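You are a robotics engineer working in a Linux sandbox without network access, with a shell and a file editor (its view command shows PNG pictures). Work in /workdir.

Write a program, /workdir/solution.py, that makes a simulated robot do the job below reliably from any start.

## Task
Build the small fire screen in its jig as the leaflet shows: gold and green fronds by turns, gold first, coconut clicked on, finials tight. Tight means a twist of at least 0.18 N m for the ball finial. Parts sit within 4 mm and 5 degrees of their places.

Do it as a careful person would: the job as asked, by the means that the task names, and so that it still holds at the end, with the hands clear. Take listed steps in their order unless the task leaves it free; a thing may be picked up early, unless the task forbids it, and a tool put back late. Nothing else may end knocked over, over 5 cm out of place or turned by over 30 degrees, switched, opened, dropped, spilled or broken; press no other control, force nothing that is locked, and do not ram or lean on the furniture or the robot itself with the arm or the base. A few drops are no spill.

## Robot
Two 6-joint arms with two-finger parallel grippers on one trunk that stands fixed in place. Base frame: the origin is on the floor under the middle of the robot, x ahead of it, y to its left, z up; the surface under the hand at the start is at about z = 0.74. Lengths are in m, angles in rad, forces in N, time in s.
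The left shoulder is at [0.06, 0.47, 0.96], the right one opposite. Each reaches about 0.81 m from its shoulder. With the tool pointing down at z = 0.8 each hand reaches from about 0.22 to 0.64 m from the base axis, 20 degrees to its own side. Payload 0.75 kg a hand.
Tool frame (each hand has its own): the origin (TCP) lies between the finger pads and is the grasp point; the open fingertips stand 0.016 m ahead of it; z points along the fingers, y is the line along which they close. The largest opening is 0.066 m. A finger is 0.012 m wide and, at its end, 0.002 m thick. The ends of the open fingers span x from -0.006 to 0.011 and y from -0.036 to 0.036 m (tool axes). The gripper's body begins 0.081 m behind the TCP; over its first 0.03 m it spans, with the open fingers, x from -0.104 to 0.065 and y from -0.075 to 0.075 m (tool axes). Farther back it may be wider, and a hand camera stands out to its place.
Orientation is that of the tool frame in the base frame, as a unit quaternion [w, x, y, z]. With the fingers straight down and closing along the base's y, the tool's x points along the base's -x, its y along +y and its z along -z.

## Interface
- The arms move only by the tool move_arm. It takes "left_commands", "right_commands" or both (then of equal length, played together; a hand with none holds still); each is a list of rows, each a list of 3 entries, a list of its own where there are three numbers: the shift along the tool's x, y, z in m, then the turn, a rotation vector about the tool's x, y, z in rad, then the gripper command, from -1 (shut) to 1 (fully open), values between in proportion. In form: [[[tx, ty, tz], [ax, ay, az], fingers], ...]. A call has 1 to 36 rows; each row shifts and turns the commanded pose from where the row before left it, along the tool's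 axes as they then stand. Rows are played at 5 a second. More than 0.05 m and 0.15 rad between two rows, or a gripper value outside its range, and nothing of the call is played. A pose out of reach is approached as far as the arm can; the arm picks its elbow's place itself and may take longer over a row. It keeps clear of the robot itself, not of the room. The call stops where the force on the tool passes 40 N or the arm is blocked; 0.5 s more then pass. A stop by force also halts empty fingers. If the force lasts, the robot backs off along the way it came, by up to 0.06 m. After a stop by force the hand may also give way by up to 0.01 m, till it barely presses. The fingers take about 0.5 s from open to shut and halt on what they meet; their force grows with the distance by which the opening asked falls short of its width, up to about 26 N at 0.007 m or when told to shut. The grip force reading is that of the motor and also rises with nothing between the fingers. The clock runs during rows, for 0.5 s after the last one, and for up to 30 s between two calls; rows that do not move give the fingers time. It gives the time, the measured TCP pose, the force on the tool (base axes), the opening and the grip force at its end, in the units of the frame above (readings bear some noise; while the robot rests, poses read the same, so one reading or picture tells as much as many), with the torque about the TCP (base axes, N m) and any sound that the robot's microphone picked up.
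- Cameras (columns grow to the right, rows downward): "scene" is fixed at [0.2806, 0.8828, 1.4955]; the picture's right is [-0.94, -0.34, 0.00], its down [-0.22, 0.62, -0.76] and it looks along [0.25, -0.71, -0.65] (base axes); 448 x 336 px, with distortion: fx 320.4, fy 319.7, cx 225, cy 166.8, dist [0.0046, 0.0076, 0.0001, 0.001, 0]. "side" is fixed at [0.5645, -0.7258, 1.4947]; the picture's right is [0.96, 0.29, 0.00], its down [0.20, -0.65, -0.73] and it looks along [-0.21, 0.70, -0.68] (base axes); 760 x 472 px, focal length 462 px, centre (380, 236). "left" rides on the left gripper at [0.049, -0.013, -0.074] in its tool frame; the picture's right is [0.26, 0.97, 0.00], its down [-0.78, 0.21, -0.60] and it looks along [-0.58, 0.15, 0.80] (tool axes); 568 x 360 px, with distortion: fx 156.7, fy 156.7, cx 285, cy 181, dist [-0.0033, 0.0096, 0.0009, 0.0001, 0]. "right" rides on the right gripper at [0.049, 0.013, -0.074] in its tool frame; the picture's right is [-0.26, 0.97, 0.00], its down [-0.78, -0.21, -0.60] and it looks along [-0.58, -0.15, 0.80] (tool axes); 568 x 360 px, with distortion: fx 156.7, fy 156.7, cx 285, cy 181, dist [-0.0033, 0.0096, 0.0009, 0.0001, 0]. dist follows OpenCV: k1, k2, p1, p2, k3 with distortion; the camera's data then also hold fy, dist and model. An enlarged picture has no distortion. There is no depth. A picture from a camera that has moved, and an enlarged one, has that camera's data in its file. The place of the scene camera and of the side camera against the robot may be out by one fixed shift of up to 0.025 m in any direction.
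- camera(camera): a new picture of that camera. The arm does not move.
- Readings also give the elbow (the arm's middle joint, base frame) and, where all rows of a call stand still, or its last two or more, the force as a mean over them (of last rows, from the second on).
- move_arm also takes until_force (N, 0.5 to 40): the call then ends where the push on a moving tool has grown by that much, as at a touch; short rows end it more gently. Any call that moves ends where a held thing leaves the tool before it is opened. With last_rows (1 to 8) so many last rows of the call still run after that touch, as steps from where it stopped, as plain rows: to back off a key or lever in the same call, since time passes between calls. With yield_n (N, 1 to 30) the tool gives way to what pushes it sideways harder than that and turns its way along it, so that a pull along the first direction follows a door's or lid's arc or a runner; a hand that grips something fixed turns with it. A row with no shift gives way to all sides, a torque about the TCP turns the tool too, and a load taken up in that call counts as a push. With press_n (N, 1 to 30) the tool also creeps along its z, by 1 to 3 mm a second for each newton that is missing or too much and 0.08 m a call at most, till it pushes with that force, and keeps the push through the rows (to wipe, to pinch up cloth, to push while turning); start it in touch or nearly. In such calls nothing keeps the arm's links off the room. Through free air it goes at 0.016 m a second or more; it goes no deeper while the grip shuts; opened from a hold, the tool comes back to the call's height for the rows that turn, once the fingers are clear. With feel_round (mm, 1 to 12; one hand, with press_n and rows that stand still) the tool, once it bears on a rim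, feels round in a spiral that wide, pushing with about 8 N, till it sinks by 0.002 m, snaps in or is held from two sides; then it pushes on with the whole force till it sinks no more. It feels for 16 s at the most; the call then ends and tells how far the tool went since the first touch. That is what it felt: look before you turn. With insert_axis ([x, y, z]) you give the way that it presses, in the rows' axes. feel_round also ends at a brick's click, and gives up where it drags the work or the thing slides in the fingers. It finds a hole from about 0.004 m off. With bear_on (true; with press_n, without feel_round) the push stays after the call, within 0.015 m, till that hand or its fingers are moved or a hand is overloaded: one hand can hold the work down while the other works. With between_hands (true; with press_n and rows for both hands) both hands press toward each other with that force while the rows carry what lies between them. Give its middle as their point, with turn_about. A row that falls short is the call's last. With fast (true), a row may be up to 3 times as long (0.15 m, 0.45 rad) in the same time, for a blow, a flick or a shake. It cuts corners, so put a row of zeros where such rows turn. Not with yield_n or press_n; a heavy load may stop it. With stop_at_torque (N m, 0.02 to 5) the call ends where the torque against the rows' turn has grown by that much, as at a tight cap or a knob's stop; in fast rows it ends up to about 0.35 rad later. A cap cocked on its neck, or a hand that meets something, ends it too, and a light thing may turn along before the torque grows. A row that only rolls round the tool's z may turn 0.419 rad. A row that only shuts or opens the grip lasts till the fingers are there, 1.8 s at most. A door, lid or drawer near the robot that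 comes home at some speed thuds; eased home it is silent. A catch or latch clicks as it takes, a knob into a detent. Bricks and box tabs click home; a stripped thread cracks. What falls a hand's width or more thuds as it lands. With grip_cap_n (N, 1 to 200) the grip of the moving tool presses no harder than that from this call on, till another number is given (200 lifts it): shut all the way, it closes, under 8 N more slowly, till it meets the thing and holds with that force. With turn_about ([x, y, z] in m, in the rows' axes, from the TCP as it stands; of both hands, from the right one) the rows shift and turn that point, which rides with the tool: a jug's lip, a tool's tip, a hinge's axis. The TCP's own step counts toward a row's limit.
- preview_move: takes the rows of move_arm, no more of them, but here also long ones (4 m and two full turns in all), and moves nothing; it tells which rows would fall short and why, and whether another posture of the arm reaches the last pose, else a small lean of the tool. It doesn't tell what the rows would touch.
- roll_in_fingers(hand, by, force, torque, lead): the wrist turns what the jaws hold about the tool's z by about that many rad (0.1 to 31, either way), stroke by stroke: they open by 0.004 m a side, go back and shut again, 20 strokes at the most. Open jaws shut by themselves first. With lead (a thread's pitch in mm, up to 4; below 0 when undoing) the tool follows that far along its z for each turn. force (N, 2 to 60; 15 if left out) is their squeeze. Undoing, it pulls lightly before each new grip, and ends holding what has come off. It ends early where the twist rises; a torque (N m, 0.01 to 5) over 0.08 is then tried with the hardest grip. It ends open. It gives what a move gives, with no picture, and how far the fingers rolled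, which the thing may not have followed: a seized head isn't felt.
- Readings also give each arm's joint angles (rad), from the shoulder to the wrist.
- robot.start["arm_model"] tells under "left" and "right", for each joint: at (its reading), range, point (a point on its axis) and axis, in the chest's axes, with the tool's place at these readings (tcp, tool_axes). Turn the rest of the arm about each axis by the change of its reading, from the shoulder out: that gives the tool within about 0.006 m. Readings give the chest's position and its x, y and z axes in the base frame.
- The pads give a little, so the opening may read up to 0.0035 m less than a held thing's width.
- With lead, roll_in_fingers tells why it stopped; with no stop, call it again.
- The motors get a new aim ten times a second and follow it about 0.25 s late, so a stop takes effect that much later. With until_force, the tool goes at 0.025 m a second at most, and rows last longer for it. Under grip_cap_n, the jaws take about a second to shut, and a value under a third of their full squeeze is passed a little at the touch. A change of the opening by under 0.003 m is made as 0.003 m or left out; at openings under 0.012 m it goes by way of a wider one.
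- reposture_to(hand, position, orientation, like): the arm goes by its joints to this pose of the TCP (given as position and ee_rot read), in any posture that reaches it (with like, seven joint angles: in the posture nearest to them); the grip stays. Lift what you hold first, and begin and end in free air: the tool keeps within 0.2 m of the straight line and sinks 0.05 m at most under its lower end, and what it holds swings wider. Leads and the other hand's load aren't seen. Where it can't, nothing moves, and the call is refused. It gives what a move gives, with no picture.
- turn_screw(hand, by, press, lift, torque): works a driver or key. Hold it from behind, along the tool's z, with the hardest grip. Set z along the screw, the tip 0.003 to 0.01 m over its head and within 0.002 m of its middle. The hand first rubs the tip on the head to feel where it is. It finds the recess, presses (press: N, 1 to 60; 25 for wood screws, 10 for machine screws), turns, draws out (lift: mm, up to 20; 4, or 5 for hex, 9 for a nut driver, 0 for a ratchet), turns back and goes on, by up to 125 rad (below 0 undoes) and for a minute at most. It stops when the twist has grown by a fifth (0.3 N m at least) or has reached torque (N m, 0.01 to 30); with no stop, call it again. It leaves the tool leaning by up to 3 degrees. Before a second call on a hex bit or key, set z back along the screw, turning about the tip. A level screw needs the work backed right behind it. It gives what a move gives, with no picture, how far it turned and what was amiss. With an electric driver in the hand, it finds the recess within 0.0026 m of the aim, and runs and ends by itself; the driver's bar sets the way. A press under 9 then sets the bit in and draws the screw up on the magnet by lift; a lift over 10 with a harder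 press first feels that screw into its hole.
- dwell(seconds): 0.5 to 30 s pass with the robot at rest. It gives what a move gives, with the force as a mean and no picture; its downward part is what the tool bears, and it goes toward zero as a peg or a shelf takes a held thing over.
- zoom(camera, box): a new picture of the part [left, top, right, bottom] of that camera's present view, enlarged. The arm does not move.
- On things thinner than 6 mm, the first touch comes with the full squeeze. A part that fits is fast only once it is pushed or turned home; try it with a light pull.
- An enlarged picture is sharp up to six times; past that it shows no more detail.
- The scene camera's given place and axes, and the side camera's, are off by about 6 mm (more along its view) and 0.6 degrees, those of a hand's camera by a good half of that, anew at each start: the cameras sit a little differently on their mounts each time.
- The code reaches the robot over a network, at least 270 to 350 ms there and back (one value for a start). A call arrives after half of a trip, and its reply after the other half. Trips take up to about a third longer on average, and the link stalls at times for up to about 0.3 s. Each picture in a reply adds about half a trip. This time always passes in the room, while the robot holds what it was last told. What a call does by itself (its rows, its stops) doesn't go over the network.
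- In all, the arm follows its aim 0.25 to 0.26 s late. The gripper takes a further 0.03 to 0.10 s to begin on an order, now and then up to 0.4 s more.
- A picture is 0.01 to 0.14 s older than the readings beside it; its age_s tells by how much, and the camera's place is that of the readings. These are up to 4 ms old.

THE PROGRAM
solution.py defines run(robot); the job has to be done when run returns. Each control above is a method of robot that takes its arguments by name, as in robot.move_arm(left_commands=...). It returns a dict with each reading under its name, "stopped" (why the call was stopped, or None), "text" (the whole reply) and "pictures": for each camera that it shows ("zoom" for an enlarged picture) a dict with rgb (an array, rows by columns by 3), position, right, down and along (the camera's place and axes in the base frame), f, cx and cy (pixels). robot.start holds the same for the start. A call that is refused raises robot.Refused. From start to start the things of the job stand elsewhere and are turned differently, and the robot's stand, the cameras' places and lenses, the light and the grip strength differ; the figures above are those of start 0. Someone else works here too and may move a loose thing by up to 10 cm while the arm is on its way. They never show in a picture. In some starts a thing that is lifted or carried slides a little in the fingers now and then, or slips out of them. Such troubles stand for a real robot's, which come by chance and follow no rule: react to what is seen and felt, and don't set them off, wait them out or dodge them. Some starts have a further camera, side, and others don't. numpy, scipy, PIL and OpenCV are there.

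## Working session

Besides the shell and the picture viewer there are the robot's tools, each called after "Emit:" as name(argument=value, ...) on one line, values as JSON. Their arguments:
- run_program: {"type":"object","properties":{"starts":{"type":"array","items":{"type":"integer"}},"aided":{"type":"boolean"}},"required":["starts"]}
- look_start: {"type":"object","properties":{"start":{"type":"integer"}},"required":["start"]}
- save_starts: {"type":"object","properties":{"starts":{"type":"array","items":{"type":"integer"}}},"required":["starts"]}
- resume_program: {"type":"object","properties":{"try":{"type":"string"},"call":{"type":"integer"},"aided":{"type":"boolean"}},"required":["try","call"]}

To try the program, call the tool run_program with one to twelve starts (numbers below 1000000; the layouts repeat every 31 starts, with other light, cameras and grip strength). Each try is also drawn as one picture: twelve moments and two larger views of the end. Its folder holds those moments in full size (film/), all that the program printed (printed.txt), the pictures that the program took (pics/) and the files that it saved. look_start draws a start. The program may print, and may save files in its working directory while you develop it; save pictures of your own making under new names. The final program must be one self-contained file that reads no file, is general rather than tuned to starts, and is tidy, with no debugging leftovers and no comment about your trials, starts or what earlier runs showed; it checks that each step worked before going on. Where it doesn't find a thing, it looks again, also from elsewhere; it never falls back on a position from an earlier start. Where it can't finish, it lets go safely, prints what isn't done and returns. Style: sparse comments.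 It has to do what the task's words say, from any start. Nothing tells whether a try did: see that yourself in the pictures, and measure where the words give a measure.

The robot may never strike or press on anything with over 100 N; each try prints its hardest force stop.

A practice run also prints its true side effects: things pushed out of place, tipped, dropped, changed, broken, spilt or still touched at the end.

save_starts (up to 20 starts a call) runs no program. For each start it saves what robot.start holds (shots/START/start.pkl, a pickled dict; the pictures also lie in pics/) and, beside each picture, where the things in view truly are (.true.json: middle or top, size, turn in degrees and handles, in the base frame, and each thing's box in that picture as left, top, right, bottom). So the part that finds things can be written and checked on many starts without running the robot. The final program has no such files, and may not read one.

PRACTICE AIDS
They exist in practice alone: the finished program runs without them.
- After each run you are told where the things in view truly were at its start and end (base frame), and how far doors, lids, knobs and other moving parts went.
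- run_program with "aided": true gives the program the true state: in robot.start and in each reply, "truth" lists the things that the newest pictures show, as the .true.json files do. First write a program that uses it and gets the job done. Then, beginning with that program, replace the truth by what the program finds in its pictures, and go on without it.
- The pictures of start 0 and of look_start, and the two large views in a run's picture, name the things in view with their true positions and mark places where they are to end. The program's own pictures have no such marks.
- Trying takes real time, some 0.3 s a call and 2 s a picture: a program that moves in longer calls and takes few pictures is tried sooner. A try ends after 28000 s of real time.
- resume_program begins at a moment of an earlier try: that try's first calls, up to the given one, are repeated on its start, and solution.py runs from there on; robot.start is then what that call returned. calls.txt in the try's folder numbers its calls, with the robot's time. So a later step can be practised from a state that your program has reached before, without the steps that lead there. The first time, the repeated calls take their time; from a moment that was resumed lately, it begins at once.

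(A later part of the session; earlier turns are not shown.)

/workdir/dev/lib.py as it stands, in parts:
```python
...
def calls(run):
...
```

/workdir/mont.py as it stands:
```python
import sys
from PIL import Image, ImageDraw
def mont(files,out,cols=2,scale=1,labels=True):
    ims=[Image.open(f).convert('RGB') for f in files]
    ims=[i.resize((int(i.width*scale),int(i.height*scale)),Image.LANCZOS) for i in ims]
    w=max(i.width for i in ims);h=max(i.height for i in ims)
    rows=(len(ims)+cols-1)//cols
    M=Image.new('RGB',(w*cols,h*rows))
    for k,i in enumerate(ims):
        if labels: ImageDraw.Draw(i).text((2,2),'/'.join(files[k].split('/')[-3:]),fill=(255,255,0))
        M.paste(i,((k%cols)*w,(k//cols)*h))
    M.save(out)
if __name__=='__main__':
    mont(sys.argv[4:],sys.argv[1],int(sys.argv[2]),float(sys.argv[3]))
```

Emit:
run_program(starts=[31,32,33,34,35,36,37,38,39,40,41,42], aided=true)

```text
start 31: the program crashed; ended at 58 s after 33 calls; force stops 0; side effects: none; picture: runs/007_start31/film.png
truly, at the start (base frame, m): socketed copper rail middle [0.369, 0.1, 0.796], turned -90.0 degrees; plain copper rail middle [0.3, 0.1, 0.782], turned -90.0 degrees; arched foot middle [0.414, -0.329, 0.805], turned -94.0 degrees; copper upright middle [0.548, -0.339, 0.875], turned -94.0 degrees; arched foot middle [0.45, -0.419, 0.796], turned 96.0 degrees; copper upright middle [0.594, -0.397, 0.875], turned -94.0 degrees; brass mesh panel middle [0.543, 0.59, 0.859], turned 0.0 degrees; palm trunk middle [0.489, 0.145, 0.76], turned -179.0 degrees; drooping gold frond middle [0.572, 0.363, 0.813], turned -92.0 degrees; arching gold frond middle [0.508, 0.389, 0.799], turned -92.0 degrees; rising gold frond middle [0.437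, 0.395, 0.794], turned -92.0 degrees; upright gold frond middle [0.372, 0.379, 0.816], turned -92.0 degrees; drooping green frond middle [0.647, -0.175, 0.813], turned -94.0 degrees; arching green frond middle [0.581, -0.194, 0.799], turned -94.0 degrees; rising green frond middle [0.509, -0.193, 0.794], turned -94.0 degrees; upright green frond middle [0.446, -0.171, 0.816], turned -94.0 degrees
truly, at the end (base frame, m): socketed copper rail middle [0.369, 0.1, 0.796], turned -90.0 degrees; plain copper rail middle [0.3, 0.1, 0.782], turned -90.0 degrees; arched foot middle [0.414, -0.329, 0.805], turned -94.0 degrees; copper upright middle [0.548, -0.339, 0.875], turned -94.0 degrees; arched foot middle [0.45, -0.419, 0.796], turned 96.0 degrees; copper upright middle [0.594, -0.397, 0.875], turned -94.0 degrees; brass mesh panel middle [0.543, 0.59, 0.859], turned 0.0 degrees; palm trunk middle [0.489, 0.145, 0.76], turned -179.0 degrees; drooping gold frond middle [0.572, 0.363, 0.813], turned -92.0 degrees; arching gold frond middle [0.508, 0.389, 0.799], turned -92.0 degrees; rising gold frond middle [0.437, 0.395, 0.794], turned -92.0 degrees; upright gold frond middle [0.372, 0.379, 0.816], turned -92.0 degrees; drooping green frond middle [0.647, -0.175, 0.813], turned -94.0 degrees; arching green frond middle [0.581, -0.194, 0.799], turned -94.0 degrees; rising green frond middle [0.509, -0.193, 0.794], turned -94.0 degrees; upright green frond middle [0.446, -0.171, 0.816], turned -94.0 degrees
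Traceback (most recent call last):
  File "/workdir/dev/e3.py", line 33, in run
    q=a.q.copy(); q[3:]=q3,q4,q5; play({a:paced([a.q,q],.04)},0)
                                  ~~~~^^^^^^^^^^^^^^^^^^^^^^^^^^
  File "/workdir/dev/e3.py", line 11, in play
    rep=r.move_arm(**{a.name+'_commands':a.rows(p+[p[-1]]*(n-len(p)),[a.opening]*n) for a,p in paths.items()})
  File "/workdir/dev/rec.py", line 17, in call
    try: r=getattr(s.robot,name)(**kw)
           ~~~~~~~~~~~~~~~~~~~~~^^^^^^
Refused: the rows must be a list of 1 to 36 entries

start 32: the program crashed; ended at 57 s after 33 calls; force stops 0; side effects: none; picture: runs/007_start32/film.png
truly, at the start (base frame, m): socketed copper rail middle [0.422, 0.014, 0.796], turned -93.0 degrees; plain copper rail middle [0.354, 0.017, 0.782], turned -93.0 degrees; arched foot middle [0.497, -0.526, 0.804], turned 176.0 degrees; copper upright middle [0.59, -0.447, 0.875], turned -97.0 degrees; arched foot middle [0.449, -0.561, 0.796], turned 175.0 degrees; copper upright middle [0.633, -0.508, 0.875], turned -97.0 degrees; brass mesh panel middle [0.524, 0.436, 0.859], turned 2.0 degrees; palm trunk middle [0.584, 0.509, 0.76], turned 166.0 degrees; drooping gold frond middle [0.648, 0.269, 0.813], turned -90.0 degrees; arching gold frond middle [0.583, 0.293, 0.799], turned -90.0 degrees; rising gold frond middle [0.512, 0.297, 0.794], turned -90.0 degrees; upright gold frond middle [0.447, 0.279, 0.816], turned -90.0 degrees; drooping green frond middle [0.637, -0.253, 0.813], turned -89.0 degrees; arching green frond middle [0.572, -0.277, 0.799], turned -90.0 degrees; rising green frond middle [0.501, -0.282, 0.794], turned -89.0 degrees; upright green frond middle [0.437, -0.264, 0.816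], turned -90.0 degrees
truly, at the end (base frame, m): socketed copper rail middle [0.422, 0.014, 0.796], turned -93.0 degrees; plain copper rail middle [0.354, 0.017, 0.782], turned -93.0 degrees; arched foot middle [0.497, -0.526, 0.804], turned 176.0 degrees; copper upright middle [0.59, -0.447, 0.875], turned -97.0 degrees; arched foot middle [0.449, -0.561, 0.796], turned 175.0 degrees; copper upright middle [0.633, -0.508, 0.875], turned -97.0 degrees; brass mesh panel middle [0.524, 0.436, 0.859], turned 2.0 degrees; palm trunk middle [0.584, 0.509, 0.76], turned 166.0 degrees; drooping gold frond middle [0.648, 0.269, 0.813], turned -90.0 degrees; arching gold frond middle [0.583, 0.293, 0.799], turned -90.0 degrees; rising gold frond middle [0.512, 0.297, 0.794], turned -90.0 degrees; upright gold frond middle [0.447, 0.279, 0.816], turned -90.0 degrees; drooping green frond middle [0.637, -0.253, 0.813], turned -89.0 degrees; arching green frond middle [0.572, -0.277, 0.799], turned -90.0 degrees; rising green frond middle [0.501, -0.282, 0.794], turned -89.0 degrees; upright green frond middle [0.437, -0.264, 0.816], turned -90.0 degrees
Traceback (most recent call last):
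  File "/workdir/dev/e3.py", line 33, in run
    q=a.q.copy(); q[3:]=q3,q4,q5; play({a:paced([a.q,q],.04)},0)
                                  ~~~~^^^^^^^^^^^^^^^^^^^^^^^^^^
  File "/workdir/dev/e3.py", line 11, in play
    rep=r.move_arm(**{a.name+'_commands':a.rows(p+[p[-1]]*(n-len(p)),[a.opening]*n) for a,p in paths.items()})
  File "/workdir/dev/rec.py", line 17, in call
    try: r=getattr(s.robot,name)(**kw)
           ~~~~~~~~~~~~~~~~~~~~~^^^^^^
Refused: the rows must be a list of 1 to 36 entries

start 33: the program ran to its end; ended at 26 s after 18 calls; force stops 0; side effects: none; picture: runs/007_start33/film.png
truly, at the start (base frame, m): socketed copper rail middle [0.383, -0.003, 0.796], turned -89.0 degrees; plain copper rail middle [0.314, -0.005, 0.782], turned -89.0 degrees; arched foot middle [0.348, -0.528, 0.787], turned 94.0 degrees; copper upright middle [0.548, -0.409, 0.875], turned -91.0 degrees; arched foot middle [0.412, -0.462, 0.805], turned -91.0 degrees; copper upright middle [0.597, -0.464, 0.875], turned -91.0 degrees; brass mesh panel middle [0.464, 0.497, 0.859], turned 14.0 degrees; palm trunk middle [0.477, -0.003, 0.761], turned -57.0 degrees; drooping gold frond middle [0.58, 0.27, 0.813], turned -87.0 degrees; arching gold frond middle [0.514, 0.29, 0.799], turned -87.0 degrees; rising gold frond middle [0.442, 0.29, 0.794], turned -87.0 degrees; upright gold frond middle [0.379, 0.268, 0.816], turned -87.0 degrees; drooping green frond middle [0.613, -0.267, 0.813], turned -92.0 degrees; arching green frond middle [0.547, -0.289, 0.799], turned -92.0 degrees; rising green frond middle [0.476, -0.29, 0.794], turned -92.0 degrees; upright green frond middle [0.412, -0.27, 0.816], turned -92.0 degrees
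truly, at the end (base frame, m): socketed copper rail middle [0.383, -0.003, 0.796], turned -89.0 degrees; plain copper rail middle [0.314, -0.005, 0.782], turned -89.0 degrees; arched foot middle [0.348, -0.528, 0.787], turned 94.0 degrees; copper upright middle [0.548, -0.409, 0.875], turned -91.0 degrees; arched foot middle [0.412, -0.462, 0.805], turned -91.0 degrees; copper upright middle [0.597, -0.464, 0.875], turned -91.0 degrees; brass mesh panel middle [0.464, 0.497, 0.859], turned 14.0 degrees; palm trunk middle [0.477, -0.003, 0.761], turned -57.0 degrees; drooping gold frond middle [0.58, 0.27, 0.813], turned -87.0 degrees; arching gold frond middle [0.514, 0.29, 0.799], turned -87.0 degrees; rising gold frond middle [0.442, 0.29, 0.794], turned -87.0 degrees; upright gold frond middle [0.379, 0.268, 0.816], turned -87.0 degrees; drooping green frond middle [0.613, -0.267, 0.813], turned -92.0 degrees; arching green frond middle [0.547, -0.289, 0.799], turned -92.0 degrees; rising green frond middle [0.476, -0.29, 0.794], turned -92.0 degrees; upright green frond middle [0.412, -0.27, 0.816], turned -92.0 degrees

start 34: the program ran to its end; ended at 27 s after 18 calls; force stops 0; side effects: none; picture: runs/007_start34/film.png
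truly, at the start (base frame, m): socketed copper rail middle [0.374, 0.106, 0.796], turned -91.0 degrees; plain copper rail middle [0.305, 0.107, 0.782], turned -91.0 degrees; arched foot middle [0.436, -0.377, 0.805], turned -69.0 degrees; copper upright middle [0.562, -0.328, 0.875], turned -69.0 degrees; arched foot middle [0.521, -0.454, 0.796], turned 146.0 degrees; copper upright middle [0.628, -0.361, 0.875], turned -69.0 degrees; brass mesh panel middle [0.444, 0.559, 0.859], turned 9.0 degrees; palm trunk middle [0.462, 0.12, 0.76], turned -168.0 degrees; drooping gold frond middle [0.598, 0.369, 0.813], turned -90.0 degrees; arching gold frond middle [0.533, 0.393, 0.799], turned -90.0 degrees; rising gold frond middle [0.462, 0.397, 0.794], turned -90.0 degrees; upright gold frond middle [0.397, 0.379, 0.816], turned -90.0 degrees; drooping green frond middle [0.599, -0.156, 0.813], turned -90.0 degrees; arching green frond middle [0.534, -0.18, 0.799], turned -90.0 degrees; rising green frond middle [0.463, -0.183, 0.794], turned -90.0 degrees; upright green frond middle [0.398, -0.165, 0.816], turned -90.0 degrees
truly, at the end (base frame, m): socketed copper rail middle [0.374, 0.106, 0.796], turned -91.0 degrees; plain copper rail middle [0.305, 0.107, 0.782], turned -91.0 degrees; arched foot middle [0.436, -0.377, 0.805], turned -69.0 degrees; copper upright middle [0.562, -0.328, 0.875], turned -69.0 degrees; arched foot middle [0.521, -0.454, 0.796], turned 146.0 degrees; copper upright middle [0.628, -0.361, 0.875], turned -69.0 degrees; brass mesh panel middle [0.444, 0.559, 0.859], turned 9.0 degrees; palm trunk middle [0.462, 0.12, 0.76], turned -168.0 degrees; drooping gold frond middle [0.598, 0.369, 0.813], turned -90.0 degrees; arching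 gold frond middle [0.533, 0.393, 0.799], turned -90.0 degrees; rising gold frond middle [0.462, 0.397, 0.794], turned -90.0 degrees; upright gold frond middle [0.397, 0.379, 0.816], turned -90.0 degrees; drooping green frond middle [0.599, -0.156, 0.813], turned -90.0 degrees; arching green frond middle [0.534, -0.18, 0.799], turned -90.0 degrees; rising green frond middle [0.463, -0.183, 0.794], turned -90.0 degrees; upright green frond middle [0.398, -0.165, 0.816], turned -90.0 degrees

start 35: the program ran to its end; ended at 25 s after 18 calls; force stops 0; side effects: none; picture: runs/007_start35/film.png
truly, at the start (base frame, m): socketed copper rail middle [0.439, 0.06, 0.796], turned -90.0 degrees; plain copper rail middle [0.37, 0.06, 0.782], turned -90.0 degrees; arched foot middle [0.419, -0.487, 0.787], turned 111.0 degrees; copper upright middle [0.564, -0.342, 0.875], turned -89.0 degrees; arched foot middle [0.43, -0.399, 0.805], turned -89.0 degrees; copper upright middle [0.615, -0.397, 0.875], turned -89.0 degrees; brass mesh panel middle [0.586, 0.548, 0.859], turned 10.0 degrees; palm trunk middle [0.623, 0.251, 0.761], turned 141.0 degrees; drooping gold frond middle [0.648, 0.319, 0.813], turned -90.0 degrees; arching gold frond middle [0.583, 0.343, 0.799], turned -90.0 degrees; rising gold frond middle [0.512, 0.347, 0.794], turned -90.0 degrees; upright gold frond middle [0.447, 0.329, 0.816], turned -90.0 degrees; drooping green frond middle [0.637, -0.202, 0.813], turned -91.0 degrees; arching green frond middle [0.571, -0.224, 0.799], turned -91.0 degrees; rising green frond middle [0.5, -0.226, 0.794], turned -91.0 degrees; upright green frond middle [0.436, -0.206, 0.816], turned -91.0 degrees
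truly, at the end (base frame, m): socketed copper rail middle [0.439, 0.06, 0.796], turned -90.0 degrees; plain copper rail middle [0.37, 0.06, 0.782], turned -90.0 degrees; arched foot middle [0.419, -0.487, 0.787], turned 111.0 degrees; copper upright middle [0.564, -0.342, 0.875], turned -89.0 degrees; arched foot middle [0.43, -0.399, 0.805], turned -89.0 degrees; copper upright middle [0.615, -0.397, 0.875], turned -89.0 degrees; brass mesh panel middle [0.586, 0.548, 0.859], turned 10.0 degrees; palm trunk middle [0.623, 0.251, 0.761], turned 141.0 degrees; drooping gold frond middle [0.648, 0.319, 0.813], turned -90.0 degrees; arching gold frond middle [0.583, 0.343, 0.799], turned -90.0 degrees; rising gold frond middle [0.512, 0.347, 0.794], turned -90.0 degrees; upright gold frond middle [0.447, 0.329, 0.816], turned -90.0 degrees; drooping green frond middle [0.637, -0.202, 0.813], turned -91.0 degrees; arching green frond middle [0.571, -0.224, 0.799], turned -91.0 degrees; rising green frond middle [0.5, -0.226, 0.794], turned -91.0 degrees; upright green frond middle [0.436, -0.206, 0.816], turned -91.0 degrees

start 36: the program ran to its end; ended at 27 s after 18 calls; force stops 0; side effects: none; picture: runs/007_start36/film.png
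truly, at the start (base frame, m): socketed copper rail middle [0.375, 0.118, 0.796], turned -92.0 degrees; plain copper rail middle [0.306, 0.12, 0.782], turned -92.0 degrees; arched foot middle [0.424, -0.347, 0.805], turned -106.0 degrees; copper upright middle [0.554, -0.384, 0.875], turned -106.0 degrees; arched foot middle [0.449, -0.475, 0.787], turned -124.0 degrees; copper upright middle [0.587, -0.451, 0.875], turned -106.0 degrees; brass mesh panel middle [0.436, 0.55, 0.859], turned 1.0 degrees; palm trunk middle [0.331, 0.495, 0.76], turned 157.0 degrees; drooping gold frond middle [0.584, 0.38, 0.813], turned -91.0 degrees; arching gold frond middle [0.519, 0.405, 0.799], turned -91.0 degrees; rising gold frond middle [0.448, 0.41, 0.794], turned -91.0 degrees; upright gold frond middle [0.383, 0.392, 0.816], turned -91.0 degrees; drooping green frond middle [0.596, -0.172, 0.813], turned -93.0 degrees; arching green frond middle [0.53, -0.193, 0.799], turned -93.0 degrees; rising green frond middle [0.459, -0.192, 0.794], turned -93.0 degrees; upright green frond middle [0.395, -0.171, 0.816], turned -93.0 degrees
truly, at the end (base frame, m): socketed copper rail middle [0.375, 0.118, 0.796], turned -92.0 degrees; plain copper rail middle [0.306, 0.12, 0.782], turned -92.0 degrees; arched foot middle [0.424, -0.347, 0.805], turned -106.0 degrees; copper upright middle [0.554, -0.384, 0.875], turned -106.0 degrees; arched foot middle [0.449, -0.475, 0.787], turned -124.0 degrees; copper upright middle [0.587, -0.451, 0.875], turned -106.0 degrees; brass mesh panel middle [0.436, 0.55, 0.859], turned 1.0 degrees; palm trunk middle [0.331, 0.495, 0.76], turned 157.0 degrees; drooping gold frond middle [0.584, 0.38, 0.813], turned -91.0 degrees; arching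 gold frond middle [0.519, 0.405, 0.799], turned -91.0 degrees; rising gold frond middle [0.448, 0.41, 0.794], turned -91.0 degrees; upright gold frond middle [0.383, 0.392, 0.816], turned -91.0 degrees; drooping green frond middle [0.596, -0.172, 0.813], turned -93.0 degrees; arching green frond middle [0.53, -0.193, 0.799], turned -93.0 degrees; rising green frond middle [0.459, -0.192, 0.794], turned -93.0 degrees; upright green frond middle [0.395, -0.171, 0.816], turned -93.0 degrees

start 37: the program ran to its end; ended at 26 s after 18 calls; force stops 0; side effects: none; picture: runs/007_start37/film.png
truly, at the start (base frame, m): socketed copper rail middle [0.389, 0.11, 0.796], turned -90.0 degrees; plain copper rail middle [0.32, 0.11, 0.782], turned -90.0 degrees; arched foot middle [0.281, -0.353, 0.787], turned -174.0 degrees; copper upright middle [0.616, -0.34, 0.875], turned -90.0 degrees; arched foot middle [0.494, -0.478, 0.752], turned -179.0 degrees; copper upright middle [0.666, -0.395, 0.875], turned -90.0 degrees; brass mesh panel middle [0.519, 0.6, 0.859], turned -13.0 degrees; palm trunk middle [0.496, 0.238, 0.761], turned 170.0 degrees; drooping gold frond middle [0.598, 0.369, 0.813], turned -90.0 degrees; arching gold frond middle [0.533, 0.393, 0.799], turned -90.0 degrees; rising gold frond middle [0.462, 0.397, 0.794], turned -90.0 degrees; upright gold frond middle [0.397, 0.379, 0.816], turned -90.0 degrees; drooping green frond middle [0.636, -0.193, 0.813], turned -96.0 degrees; arching green frond middle [0.569, -0.211, 0.799], turned -96.0 degrees; rising green frond middle [0.498, -0.207, 0.794], turned -96.0 degrees; upright green frond middle [0.436, -0.183, 0.816], turned -96.0 degrees
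truly, at the end (base frame, m): socketed copper rail middle [0.389, 0.11, 0.796], turned -90.0 degrees; plain copper rail middle [0.32, 0.11, 0.782], turned -90.0 degrees; arched foot middle [0.281, -0.353, 0.787], turned -174.0 degrees; copper upright middle [0.616, -0.34, 0.875], turned -90.0 degrees; arched foot middle [0.494, -0.478, 0.752], turned -179.0 degrees; copper upright middle [0.666, -0.395, 0.875], turned -90.0 degrees; brass mesh panel middle [0.519, 0.6, 0.859], turned -13.0 degrees; palm trunk middle [0.496, 0.238, 0.761], turned 170.0 degrees; drooping gold frond middle [0.598, 0.369, 0.813], turned -90.0 degrees; arching gold frond middle [0.533, 0.393, 0.799], turned -90.0 degrees; rising gold frond middle [0.462, 0.397, 0.794], turned -90.0 degrees; upright gold frond middle [0.397, 0.379, 0.816], turned -90.0 degrees; drooping green frond middle [0.636, -0.193, 0.813], turned -96.0 degrees; arching green frond middle [0.569, -0.211, 0.799], turned -96.0 degrees; rising green frond middle [0.498, -0.207, 0.794], turned -96.0 degrees; upright green frond middle [0.436, -0.183, 0.816], turned -96.0 degrees

start 38: the program ran to its end; ended at 26 s after 18 calls; force stops 0; side effects: none; picture: runs/007_start38/film.png
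truly, at the start (base frame, m): socketed copper rail middle [0.389, 0.16, 0.796], turned -90.0 degrees; plain copper rail middle [0.32, 0.16, 0.782], turned -90.0 degrees; arched foot middle [0.48, -0.379, 0.796], turned 113.0 degrees; copper upright middle [0.59, -0.269, 0.875], turned -84.0 degrees; arched foot middle [0.578, -0.371, 0.796], turned 4.0 degrees; copper upright middle [0.645, -0.319, 0.875], turned -84.0 degrees; brass mesh panel middle [0.446, 0.6, 0.859], turned -6.0 degrees; palm trunk middle [0.46, 0.236, 0.764], turned 167.0 degrees; drooping gold frond middle [0.615, 0.411, 0.813], turned -90.0 degrees; arching gold frond middle [0.55, 0.435, 0.799], turned -90.0 degrees; rising gold frond middle [0.479, 0.439, 0.794], turned -90.0 degrees; upright gold frond middle [0.414, 0.421, 0.816], turned -90.0 degrees; drooping green frond middle [0.61, -0.109, 0.813], turned -86.0 degrees; arching green frond middle [0.547, -0.138, 0.799], turned -86.0 degrees; rising green frond middle [0.476, -0.147, 0.794], turned -86.0 degrees; upright green frond middle [0.41, -0.133, 0.816], turned -86.0 degrees
truly, at the end (base frame, m): socketed copper rail middle [0.389, 0.16, 0.796], turned -90.0 degrees; plain copper rail middle [0.32, 0.16, 0.782], turned -90.0 degrees; arched foot middle [0.48, -0.379, 0.796], turned 113.0 degrees; copper upright middle [0.59, -0.269, 0.875], turned -84.0 degrees; arched foot middle [0.578, -0.371, 0.796], turned 4.0 degrees; copper upright middle [0.645, -0.319, 0.875], turned -84.0 degrees; brass mesh panel middle [0.446, 0.6, 0.859], turned -6.0 degrees; palm trunk middle [0.46, 0.236, 0.764], turned 167.0 degrees; drooping gold frond middle [0.615, 0.411, 0.813], turned -90.0 degrees; arching gold frond middle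 [0.55, 0.435, 0.799], turned -90.0 degrees; rising gold frond middle [0.479, 0.439, 0.794], turned -90.0 degrees; upright gold frond middle [0.414, 0.421, 0.816], turned -90.0 degrees; drooping green frond middle [0.61, -0.109, 0.813], turned -86.0 degrees; arching green frond middle [0.547, -0.138, 0.799], turned -86.0 degrees; rising green frond middle [0.476, -0.147, 0.794], turned -86.0 degrees; upright green frond middle [0.41, -0.133, 0.816], turned -86.0 degrees

start 39: the program ran to its end; ended at 25 s after 18 calls; force stops 0; side effects: none; picture: runs/007_start39/film.png
truly, at the start (base frame, m): socketed copper rail middle [0.389, 0.11, 0.796], turned -90.0 degrees; plain copper rail middle [0.32, 0.11, 0.782], turned -90.0 degrees; arched foot middle [0.337, -0.27, 0.757], turned -90.0 degrees; copper upright middle [0.53, -0.315, 0.875], turned -90.0 degrees; arched foot middle [0.424, -0.452, 0.787], turned 115.0 degrees; copper upright middle [0.58, -0.37, 0.875], turned -90.0 degrees; brass mesh panel middle [0.467, 0.569, 0.859], turned 2.0 degrees; palm trunk middle [0.508, 0.123, 0.761], turned -96.0 degrees; drooping gold frond middle [0.591, 0.382, 0.813], turned -87.0 degrees; arching gold frond middle [0.524, 0.402, 0.799], turned -87.0 degrees; rising gold frond middle [0.453, 0.402, 0.794], turned -87.0 degrees; upright gold frond middle [0.39, 0.38, 0.816], turned -87.0 degrees; drooping green frond middle [0.603, -0.145, 0.813], turned -88.0 degrees; arching green frond middle [0.538, -0.171, 0.799], turned -88.0 degrees; rising green frond middle [0.467, -0.177, 0.794], turned -88.0 degrees; upright green frond middle [0.402, -0.16, 0.816], turned -89.0 degrees
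truly, at the end (base frame, m): socketed copper rail middle [0.389, 0.11, 0.796], turned -90.0 degrees; plain copper rail middle [0.32, 0.11, 0.782], turned -90.0 degrees; arched foot middle [0.337, -0.27, 0.757], turned -90.0 degrees; copper upright middle [0.53, -0.315, 0.875], turned -90.0 degrees; arched foot middle [0.424, -0.452, 0.787], turned 115.0 degrees; copper upright middle [0.58, -0.37, 0.875], turned -90.0 degrees; brass mesh panel middle [0.467, 0.569, 0.859], turned 2.0 degrees; palm trunk middle [0.508, 0.123, 0.761], turned -96.0 degrees; drooping gold frond middle [0.591, 0.382, 0.813], turned -87.0 degrees; arching gold frond middle [0.524, 0.402, 0.799], turned -87.0 degrees; rising gold frond middle [0.453, 0.402, 0.794], turned -87.0 degrees; upright gold frond middle [0.39, 0.38, 0.816], turned -87.0 degrees; drooping green frond middle [0.603, -0.145, 0.813], turned -88.0 degrees; arching green frond middle [0.538, -0.171, 0.799], turned -88.0 degrees; rising green frond middle [0.467, -0.177, 0.794], turned -88.0 degrees; upright green frond middle [0.402, -0.16, 0.816], turned -89.0 degrees

start 40: the program ran to its end; ended at 26 s after 18 calls; force stops 0; side effects: none; picture: runs/007_start40/film.png
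truly, at the start (base frame, m): socketed copper rail middle [0.368, 0.226, 0.796], turned -90.0 degrees; plain copper rail middle [0.299, 0.226, 0.782], turned -90.0 degrees; arched foot middle [0.4, -0.242, 0.796], turned -6.0 degrees; copper upright middle [0.584, -0.216, 0.875], turned -97.0 degrees; arched foot middle [0.526, -0.305, 0.787], turned -97.0 degrees; copper upright middle [0.626, -0.277, 0.875], turned -97.0 degrees; brass mesh panel middle [0.56, 0.703, 0.859], turned 0.0 degrees; palm trunk middle [0.523, 0.408, 0.761], turned -139.0 degrees; drooping gold frond middle [0.599, 0.511, 0.813], turned -85.0 degrees; arching gold frond middle [0.532, 0.529, 0.799], turned -85.0 degrees; rising gold frond middle [0.461, 0.526, 0.794], turned -85.0 degrees; upright gold frond middle [0.398, 0.501, 0.816], turned -85.0 degrees; drooping green frond middle [0.594, -0.047, 0.813], turned -89.0 degrees; arching green frond middle [0.53, -0.071, 0.799], turned -89.0 degrees; rising green frond middle [0.459, -0.076, 0.794], turned -89.0 degrees; upright green frond middle [0.394, -0.058, 0.816], turned -89.0 degrees
truly, at the end (base frame, m): socketed copper rail middle [0.368, 0.226, 0.796], turned -90.0 degrees; plain copper rail middle [0.299, 0.226, 0.782], turned -90.0 degrees; arched foot middle [0.4, -0.242, 0.796], turned -6.0 degrees; copper upright middle [0.584, -0.216, 0.875], turned -97.0 degrees; arched foot middle [0.526, -0.305, 0.787], turned -97.0 degrees; copper upright middle [0.626, -0.277, 0.875], turned -97.0 degrees; brass mesh panel middle [0.56, 0.703, 0.859], turned 0.0 degrees; palm trunk middle [0.523, 0.408, 0.761], turned -139.0 degrees; drooping gold frond middle [0.599, 0.511, 0.813], turned -85.0 degrees; arching gold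 frond middle [0.532, 0.529, 0.799], turned -85.0 degrees; rising gold frond middle [0.461, 0.526, 0.794], turned -85.0 degrees; upright gold frond middle [0.398, 0.501, 0.816], turned -85.0 degrees; drooping green frond middle [0.594, -0.047, 0.813], turned -89.0 degrees; arching green frond middle [0.53, -0.071, 0.799], turned -89.0 degrees; rising green frond middle [0.459, -0.076, 0.794], turned -89.0 degrees; upright green frond middle [0.394, -0.058, 0.816], turned -89.0 degrees

start 41: the program ran to its end; ended at 26 s after 18 calls; force stops 0; side effects: none; picture: runs/007_start41/film.png
truly, at the start (base frame, m): socketed copper rail middle [0.439, 0.11, 0.796], turned -90.0 degrees; plain copper rail middle [0.37, 0.11, 0.782], turned -90.0 degrees; arched foot middle [0.483, -0.319, 0.796], turned -70.0 degrees; copper upright middle [0.597, -0.35, 0.875], turned -99.0 degrees; arched foot middle [0.413, -0.482, 0.752], turned -75.0 degrees; copper upright middle [0.638, -0.412, 0.875], turned -99.0 degrees; brass mesh panel middle [0.562, 0.598, 0.859], turned -7.0 degrees; palm trunk middle [0.566, 0.314, 0.75], turned 111.0 degrees; drooping gold frond middle [0.648, 0.369, 0.813], turned -90.0 degrees; arching gold frond middle [0.583, 0.393, 0.799], turned -90.0 degrees; rising gold frond middle [0.664, 0.387, 0.768], turned 168.0 degrees; upright gold frond middle [0.447, 0.379, 0.816], turned -90.0 degrees; drooping green frond middle [0.664, -0.174, 0.813], turned -90.0 degrees; arching green frond middle [0.599, -0.198, 0.799], turned -90.0 degrees; rising green frond middle [0.528, -0.202, 0.794], turned -90.0 degrees; upright green frond middle [0.463, -0.184, 0.816], turned -90.0 degrees
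truly, at the end (base frame, m): socketed copper rail middle [0.439, 0.11, 0.796], turned -90.0 degrees; plain copper rail middle [0.37, 0.11, 0.782], turned -90.0 degrees; arched foot middle [0.483, -0.319, 0.796], turned -70.0 degrees; copper upright middle [0.597, -0.35, 0.875], turned -99.0 degrees; arched foot middle [0.413, -0.482, 0.752], turned -75.0 degrees; copper upright middle [0.638, -0.412, 0.875], turned -99.0 degrees; brass mesh panel middle [0.562, 0.598, 0.859], turned -7.0 degrees; palm trunk middle [0.566, 0.314, 0.75], turned 111.0 degrees; drooping gold frond middle [0.648, 0.369, 0.813], turned -90.0 degrees; arching gold frond middle [0.583, 0.393, 0.799], turned -90.0 degrees; rising gold frond middle [0.664, 0.387, 0.768], turned 168.0 degrees; upright gold frond middle [0.447, 0.379, 0.816], turned -90.0 degrees; drooping green frond middle [0.664, -0.174, 0.813], turned -90.0 degrees; arching green frond middle [0.599, -0.198, 0.799], turned -90.0 degrees; rising green frond middle [0.528, -0.202, 0.794], turned -90.0 degrees; upright green frond middle [0.463, -0.184, 0.816], turned -90.0 degrees

start 42: the program ran to its end; ended at 26 s after 18 calls; force stops 0; side effects: none; picture: runs/007_start42/film.png
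truly, at the start (base frame, m): socketed copper rail middle [0.379, 0.119, 0.796], turned -89.0 degrees; plain copper rail middle [0.31, 0.118, 0.782], turned -89.0 degrees; arched foot middle [0.434, -0.324, 0.805], turned 75.0 degrees; copper upright middle [0.544, -0.315, 0.875], turned -94.0 degrees; arched foot middle [0.38, -0.452, 0.787], turned -77.0 degrees; copper upright middle [0.591, -0.373, 0.875], turned -94.0 degrees; brass mesh panel middle [0.447, 0.601, 0.859], turned -14.0 degrees; palm trunk middle [0.332, 0.456, 0.768], turned -88.0 degrees; drooping gold frond middle [0.58, 0.38, 0.813], turned -87.0 degrees; arching gold frond middle [0.514, 0.401, 0.799], turned -87.0 degrees; rising gold frond middle [0.443, 0.4, 0.794], turned -87.0 degrees; upright gold frond middle [0.379, 0.378, 0.816], turned -87.0 degrees; drooping green frond middle [0.608, -0.161, 0.813], turned -91.0 degrees; arching green frond middle [0.542, -0.183, 0.799], turned -92.0 degrees; rising green frond middle [0.471, -0.185, 0.794], turned -92.0 degrees; upright green frond middle [0.407, -0.165, 0.816], turned -92.0 degrees
truly, at the end (base frame, m): socketed copper rail middle [0.379, 0.119, 0.796], turned -89.0 degrees; plain copper rail middle [0.31, 0.118, 0.782], turned -89.0 degrees; arched foot middle [0.434, -0.324, 0.805], turned 75.0 degrees; copper upright middle [0.544, -0.315, 0.875], turned -94.0 degrees; arched foot middle [0.38, -0.452, 0.787], turned -77.0 degrees; copper upright middle [0.591, -0.373, 0.875], turned -94.0 degrees; brass mesh panel middle [0.447, 0.601, 0.859], turned -14.0 degrees; palm trunk middle [0.332, 0.456, 0.768], turned -88.0 degrees; drooping gold frond middle [0.58, 0.38, 0.813], turned -87.0 degrees; arching gold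 frond middle [0.514, 0.401, 0.799], turned -87.0 degrees; rising gold frond middle [0.443, 0.4, 0.794], turned -87.0 degrees; upright gold frond middle [0.379, 0.378, 0.816], turned -87.0 degrees; drooping green frond middle [0.608, -0.161, 0.813], turned -91.0 degrees; arching green frond middle [0.542, -0.183, 0.799], turned -92.0 degrees; rising green frond middle [0.471, -0.185, 0.794], turned -92.0 degrees; upright green frond middle [0.407, -0.165, 0.816], turned -92.0 degrees
```

```bash
cd /workdir; cat runs/007_start31/log.txt | cut -c1-190; cd dev; python -c "
from lib import *
for s in range(40):
  T={}
  for f in glob.glob(f'../shots/{s}/pics/*.true.json'):
    for t in json.load(open(f))['things']: T[(t['name'],tuple(t['centre']))]=t
  odd=[(t['name'],t['centre'],t['yaw'],t['tilt']) for t in T.values() if ('frond' in t['name'] or 'upright' in t['name'] or 'rail' in t['name'] or 'panel' in t['name'] or 'finial' in t['name'] or 'coco' in t['name']) and t['tilt']>4]
  if odd: print(s,odd)
print([round(calls(f'007_start{s}')[-1]['wall']) for s in range(31,43)])
"; rm -f ../v/*; cd ..; python mont.py v/a.png 3 0.8 $(ls runs/007_start41/pics/*zoom.png)
```

```text
[1 2s c1] left 5 dq [ 1.89  6.32  2.22 -2.08 -0.59 -1.  ] mm [ 0.89 -0.94 -3.06] q [-1.05 -0.04  1.26 -0.    1.7  -1.04]
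[1 2s c1] right 5 dq [ 1.94  5.81  1.42 -0.04  2.69 -2.  ] mm [-0.53  0.48 -2.75] q [ 0.71 -0.12  1.66 -0.    1.37  0.7 ]
[2 4s c1] left 6 dq [-2.59  2.54 -9.37  4.25  5.92 -1.79] mm [ 0.21 -0.45  2.16] q [-0.95 -0.16  1.48  0.2   1.53 -0.58]
[2 4s c1] right 6 dq [-0.1  -2.89 -2.16 -1.51  0.76  2.79] mm [-0.   -0.57  1.8 ] q [ 0.95 -0.16  1.48 -0.2   1.52  0.59]
[5 10s c1] left 22 dq [-0.02 -4.12  9.24 -2.87 -3.18 -0.71] mm [-1.18 -0.17 -1.1 ] q [-0.37  0.2   1.05  0.    1.54  2.42]
[5 10s c1] right 22 dq [-0.45 -0.16 -0.08  0.67  0.83  2.71] mm [-0.14 -0.14  0.05] q [ 0.37  0.2   1.04 -0.01  1.55 -2.42]
[8 16s c1] left 17 dq [-1.57 -0.43  0.22 -2.74 -1.67  5.5 ] mm [ 0.53 -1.01  0.35] q [ 0.43  0.13  1.27 -0.44  1.68  1.42]
[8 16s c1] right 17 dq [-3.48  2.79 -1.39  5.58  1.92 -7.5 ] mm [ 0.24 -0.57 -0.26] q [-0.43  0.13  1.27  0.44  1.69 -1.42]
[11 20s c1] left 11 dq [ 0.04  0.34 -0.96  0.94 -2.66 -5.53] mm [0.6  0.4  0.34] q [ 0.31 -0.29  1.6  -0.08  1.58  0.29]
[11 20s c1] right 11 dq [ 1.01 -0.53 -0.82 -2.27 -4.04  2.53] mm [ 0.69 -0.37  0.61] q [-0.31 -0.29  1.6   0.08  1.58 -0.3 ]
[16 25s c1] left 11 dq [ 11.29  -3.52   1.58 -10.86   4.07  13.9 ] mm [-0.46  0.32  0.53] q [-0.11 -0.97  2.33 -0.5   1.16  0.73]
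[16 25s c1] right 11 dq [ 3.38  0.99 -0.11 -3.58 -3.97  2.1 ] mm [ 0.58 -0.   -0.02] q [ 0.13 -0.96  2.33  0.49  1.15 -0.71]
[19 30s c1] right 14 dq [ 1.62  3.76 -2.94 -0.99  4.56  3.85] mm [-0.24  0.72 -1.35] q [ 0.78  0.13  1.47 -0.09  0.76  0.12]
[20 31s c1] right 3 dq [-1.28  0.29  1.35 -0.54 -1.15 -0.27] mm [ 0.53 -0.54 -0.59] q [ 0.79  0.16  1.42 -0.09  0.78  0.13]
[21 32s c1] right 3 dq [-1.2  -2.19 -4.6   1.24 -0.31 -0.53] mm [ 0.6  -0.07  3.24] q [ 0.8   0.15  1.42 -0.1   0.79  0.14]
[22 34s c1] right 3 dq [ 1.81  1.02  1.88 -3.17 -1.09  2.76] mm [-0.35  0.44 -1.18] q [ 0.82  0.16  1.41 -0.12  0.8   0.17]
[23 35s c1] right 3 dq [ 0.33  1.76  0.02 -1.57 -1.69  2.02] mm [ 0.36  0.36 -0.71] q [ 0.82  0.16  1.4  -0.12  0.8   0.17]
[24 37s c1] right 3 dq [-0.    2.81 -8.73  0.53 11.46 -1.98] mm [ 0.13 -0.07  0.73] q [ 0.83  0.14  1.44 -0.13  0.79  0.19]
[25 38s c1] right 3 dq [-0.34 -1.47  1.94 -0.25 -8.74  1.7 ] mm [0.55 0.51 1.16] q [ 0.82  0.14  1.44 -0.13  0.78  0.19]
[26 40s c1] right 3 dq [-0.15  3.15 -5.23  1.07  5.99  1.2 ] mm [ 0.28  0.24 -0.23] q [ 0.83  0.12  1.46 -0.14  0.78  0.2 ]
[27 41s c1] right 3 dq [-1.33 -1.54  6.68  2.1  -5.99 -1.86] mm [-0.02 -0.47 -1.32] q [ 0.84  0.13  1.46 -0.14  0.79  0.21]
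[28 43s c1] right 6 dq [ 1.28  1.38 -2.02 -3.32  3.44  2.81] mm [-0.05  0.11 -0.2 ] q [ 0.86  0.02  1.6  -0.17  0.76  0.25]
[29 45s c1] right 3 dq [-0.93 -2.25 -0.39  2.12  6.8  -3.28] mm [-0.56 -1.19  0.33] q [ 0.86  0.02  1.6  -0.17  0.77  0.25]
[29 45s c1] singular
[30 48s c1] right 13 dq [ 1.23 -3.77 -1.45  9.06  0.07 -5.  ] mm [-0.77 -1.46  2.67] q [ 0.86  0.01  1.6   0.01 -0.6  -0.01]
[31 50s c1] right 14 dq [   3.51   -3.84    1.2  -968.   -603.16  969.  ] mm [106.41 -46.11   8.8 ] q [ 0.87  0.01  1.6   0.53 -0.   -0.53]
[32 58s c1] right 23 dq [    6.96   -20.75     2.45  1470.97   152.95 -1563.  ] mm [ 85.9  -65.1   18.54] q [ 0.87 -0.01  1.6   0.47 -0.35 -3.06]
[32 58s c1] REFUSED move_arm the rows must be a list of 1 to 36 entries
10 [('rising gold frond', [0.664, 0.387, 0.768], 168.0, 81)]
25 [('rising gold frond', [0.703, 0.281, 0.742], 152.0, 96)]
[59, 56, 31, 34, 33, 32, 33, 28, 33, 25, 26, 26]
```

View /workdir/v/a.png

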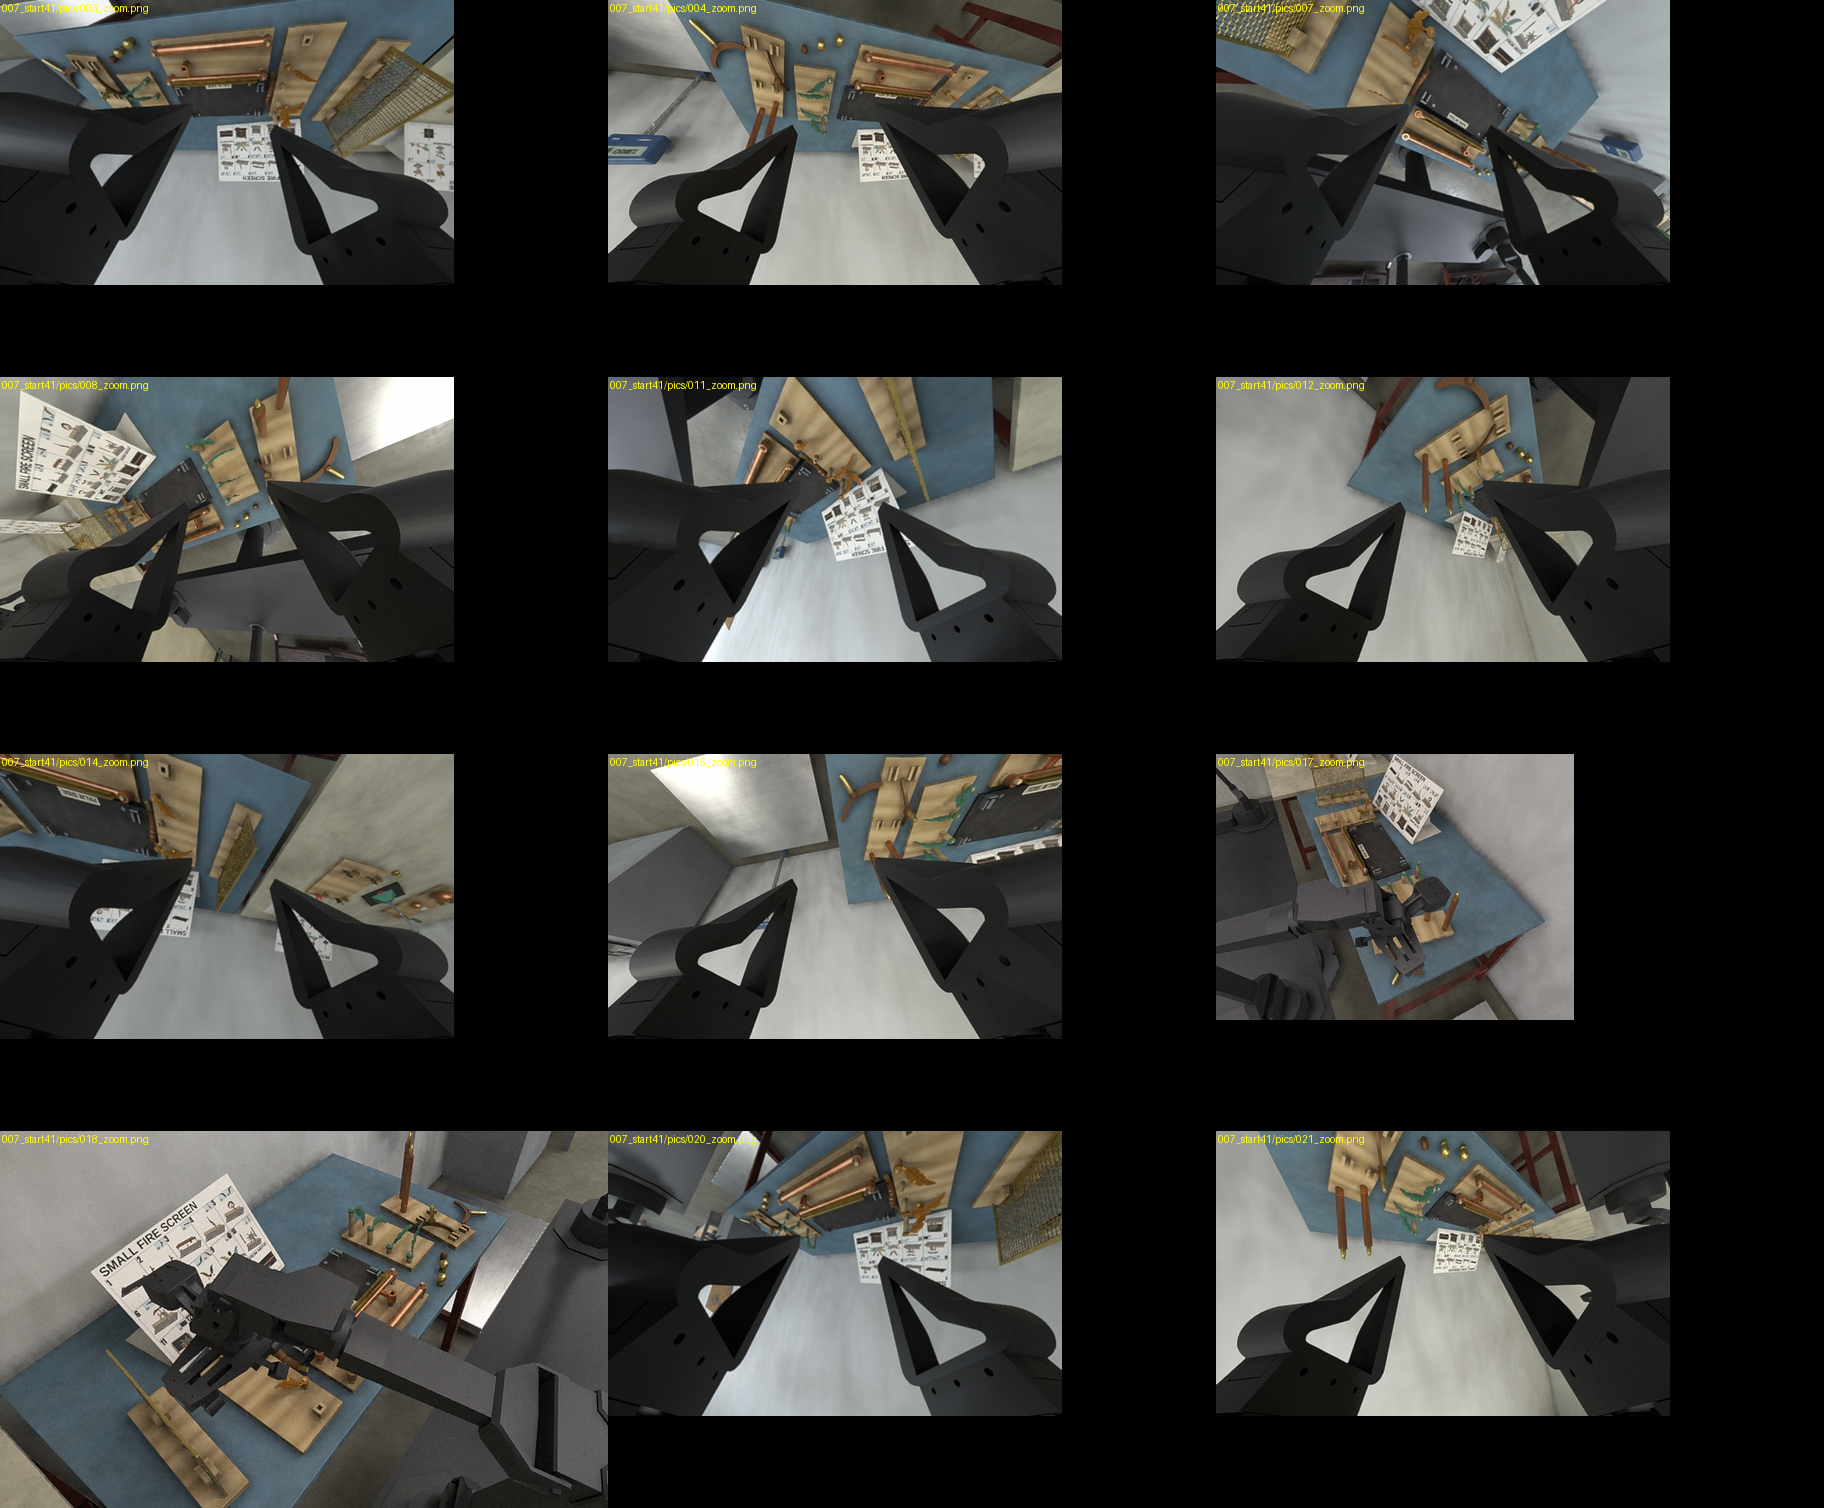

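```bash
cd /workdir; sed -n 13,24p runs/007_start32/log.txt | cut -c1-100; for s in 33 34 35 36; do grep "^\[1[16] " runs/007_start$s/log.txt | grep left | cut -c1-100; done; python - <<'EOF'
import sys; sys.path.insert(0,'dev')
from lib import *
cs=calls('007_start31'); print(cs[22]['r']['text']); print(cs[31]['r']['text'][:600])
EOF
```

```text
[19 29s c1] right 14 dq [-3.2   1.99  1.95  3.02 -5.68 -1.15] mm [ 1.41 -0.35 -1.17] q [ 0.78  0.13 
[20 30s c1] right 3 dq [-0.44  1.31 -3.18 -4.19  5.27  0.35] mm [ 0.56 -0.7   0.  ] q [ 0.79  0.16  
[21 32s c1] right 3 dq [-2.15  2.11 -3.6   7.29  3.28 -1.57] mm [ 0.36  0.1  -0.12] q [ 0.79  0.16  
[22 33s c1] right 3 dq [ 0.54 -1.83  7.39 -6.51 -9.33  4.67] mm [ 0.37 -0.31 -0.85] q [ 0.81  0.16  
[23 34s c1] right 3 dq [ 0.85 -1.32  4.48  0.58 -3.64  0.01] mm [-0.64  0.2  -0.75] q [ 0.81  0.16  
[24 36s c1] right 3 dq [-0.26  3.12 -6.96 -4.61  7.18  2.08] mm [ 0.97 -0.3   0.46] q [ 0.82  0.14  
[25 37s c1] right 3 dq [ 1.85 -1.52  2.47  4.06 -4.74  2.72] mm [-1.12  1.22  0.32] q [ 0.82  0.14  
[26 39s c1] right 3 dq [-0.1   3.3  -6.34 -4.63  4.42 -0.85] mm [1.11 0.05 0.51] q [ 0.83  0.12  1.4
[27 40s c1] right 3 dq [ -3.28  -1.1    2.2    7.17   1.03 -12.96] mm [ 0.11 -1.04 -0.67] q [ 0.83  
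[28 42s c1] right 6 dq [ 0.63 -3.71  1.46  1.39  0.65  4.48] mm [-0.92 -0.31  1.11] q [ 0.85  0.01  
[29 44s c1] right 3 dq [ 0.26 -0.99  0.65  2.55  6.38 -3.35] mm [-1.   -0.66 -0.72] q [ 0.86  0.01  
[29 44s c1] singular
[11 20s c1] left 11 dq [-0.12 -0.65 -0.78  2.84 -0.54 -0.53] mm [-0.09  0.53  0.45] q [ 0.31 -0.29  
[16 25s c1] left 11 dq [14.25  4.11 -4.53 -7.74 10.16 16.9 ] mm [0.49 1.05 0.63] q [-0.11 -0.96  2.3
[11 20s c1] left 11 dq [-0.67  4.19 -2.98  0.48 -2.59  1.47] mm [ 1.59  0.39 -0.17] q [ 0.31 -0.29  
[16 26s c1] left 11 dq [ 3.84 -0.85 -1.82  0.81  3.04  2.9 ] mm [-0.03  0.76  0.51] q [-0.12 -0.97  
[11 19s c1] left 11 dq [ 7.67  3.86 -6.16 -2.31  2.49  6.47] mm [0.42 2.16 0.8 ] q [ 0.32 -0.29  1.5
[16 24s c1] left 11 dq [-8.44 -3.11  2.42  3.71 -7.56 -5.1 ] mm [-0.14 -0.73  0.12] q [-0.13 -0.97  
[11 20s c1] left 11 dq [  2.87   2.01   2.06  -4.22 -10.14  -0.53] mm [ 2.02  0.7  -0.75] q [ 0.31 -
[16 26s c1] left 11 dq [ 2.23 -0.65  0.7   4.26  1.14  4.9 ] mm [ 0.07  1.07 -0.64] q [-0.12 -0.97  
time_s: 33.8
left_position: [0.2394, 0.36, 1.0991]
left_ee_rot: [0.355, 0.354, 0.852, -0.149]
left_wrist_force: [0.9, 0.6, 1.0]
left_wrist_torque: [0.03, 0.08, -0.01]
left_grip_width: 0.066
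left_gripper_force: 0.1
left_joint angles: [0.115, -0.97, 0.0, 2.335, 0.504, 1.159, -0.728]
left_elbow: [-0.152, 0.4948, 1.179]
right_position: [0.4461, -0.0835, 1.108]
right_ee_rot: [0.36, -0.314, 0.869, 0.131]
right_wrist_force: [-2.5, -2.7, -2.6]
right_wrist_torque: [0.13, -0.06, -0.01]
right_grip_width: 0.066
right_gripper_force: 0.0
right_joint angles: [0.817, 0.157, 0.0, 1.407, -0.12, 0.801, 0.171]
right_elbow: [0.1321, -0.393, 1.2468]
right joints allow a turn about the tool's z of: [2.793, -3.142]
chest position: [0.0001, 0.0002, 0.96]
chest axes: [[1.0, 0.0, 0.0], [0.0, 1.0, 0.0], [0.0, 0.0, 1.0]]
time_s: 50.5
left_position: [0.239, 0.3599, 1.0983]
left_ee_rot: [0.355, 0.354, 0.852, -0.149]
left_wrist_force: [1.5, 0.1, -0.4]
left_wrist_torque: [0.02, 0.03, -0.02]
left_grip_width: 0.066
left_gripper_force: 0.1
left_joint angles: [0.117, -0.97, 0.0, 2.339, 0.504, 1.157, -0.728]
left_elbow: [-0.152, 0.4948, 1.179]
right_position: [0.4235, -0.042, 1.2431]
right_ee_rot: [0.632, -0.3, 0.652, 0.293]
right_wrist_force: [0.7, 1.5, -0.3]
right_wrist_torque: [0.05, -0.08, -0.04]
right_grip_width: 0.066
right_gripper_force: 0.1
right_joint angles: [0.867, 0.009, 0.0, 1.597, 0.532, -0.003, -0.531]
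r
```

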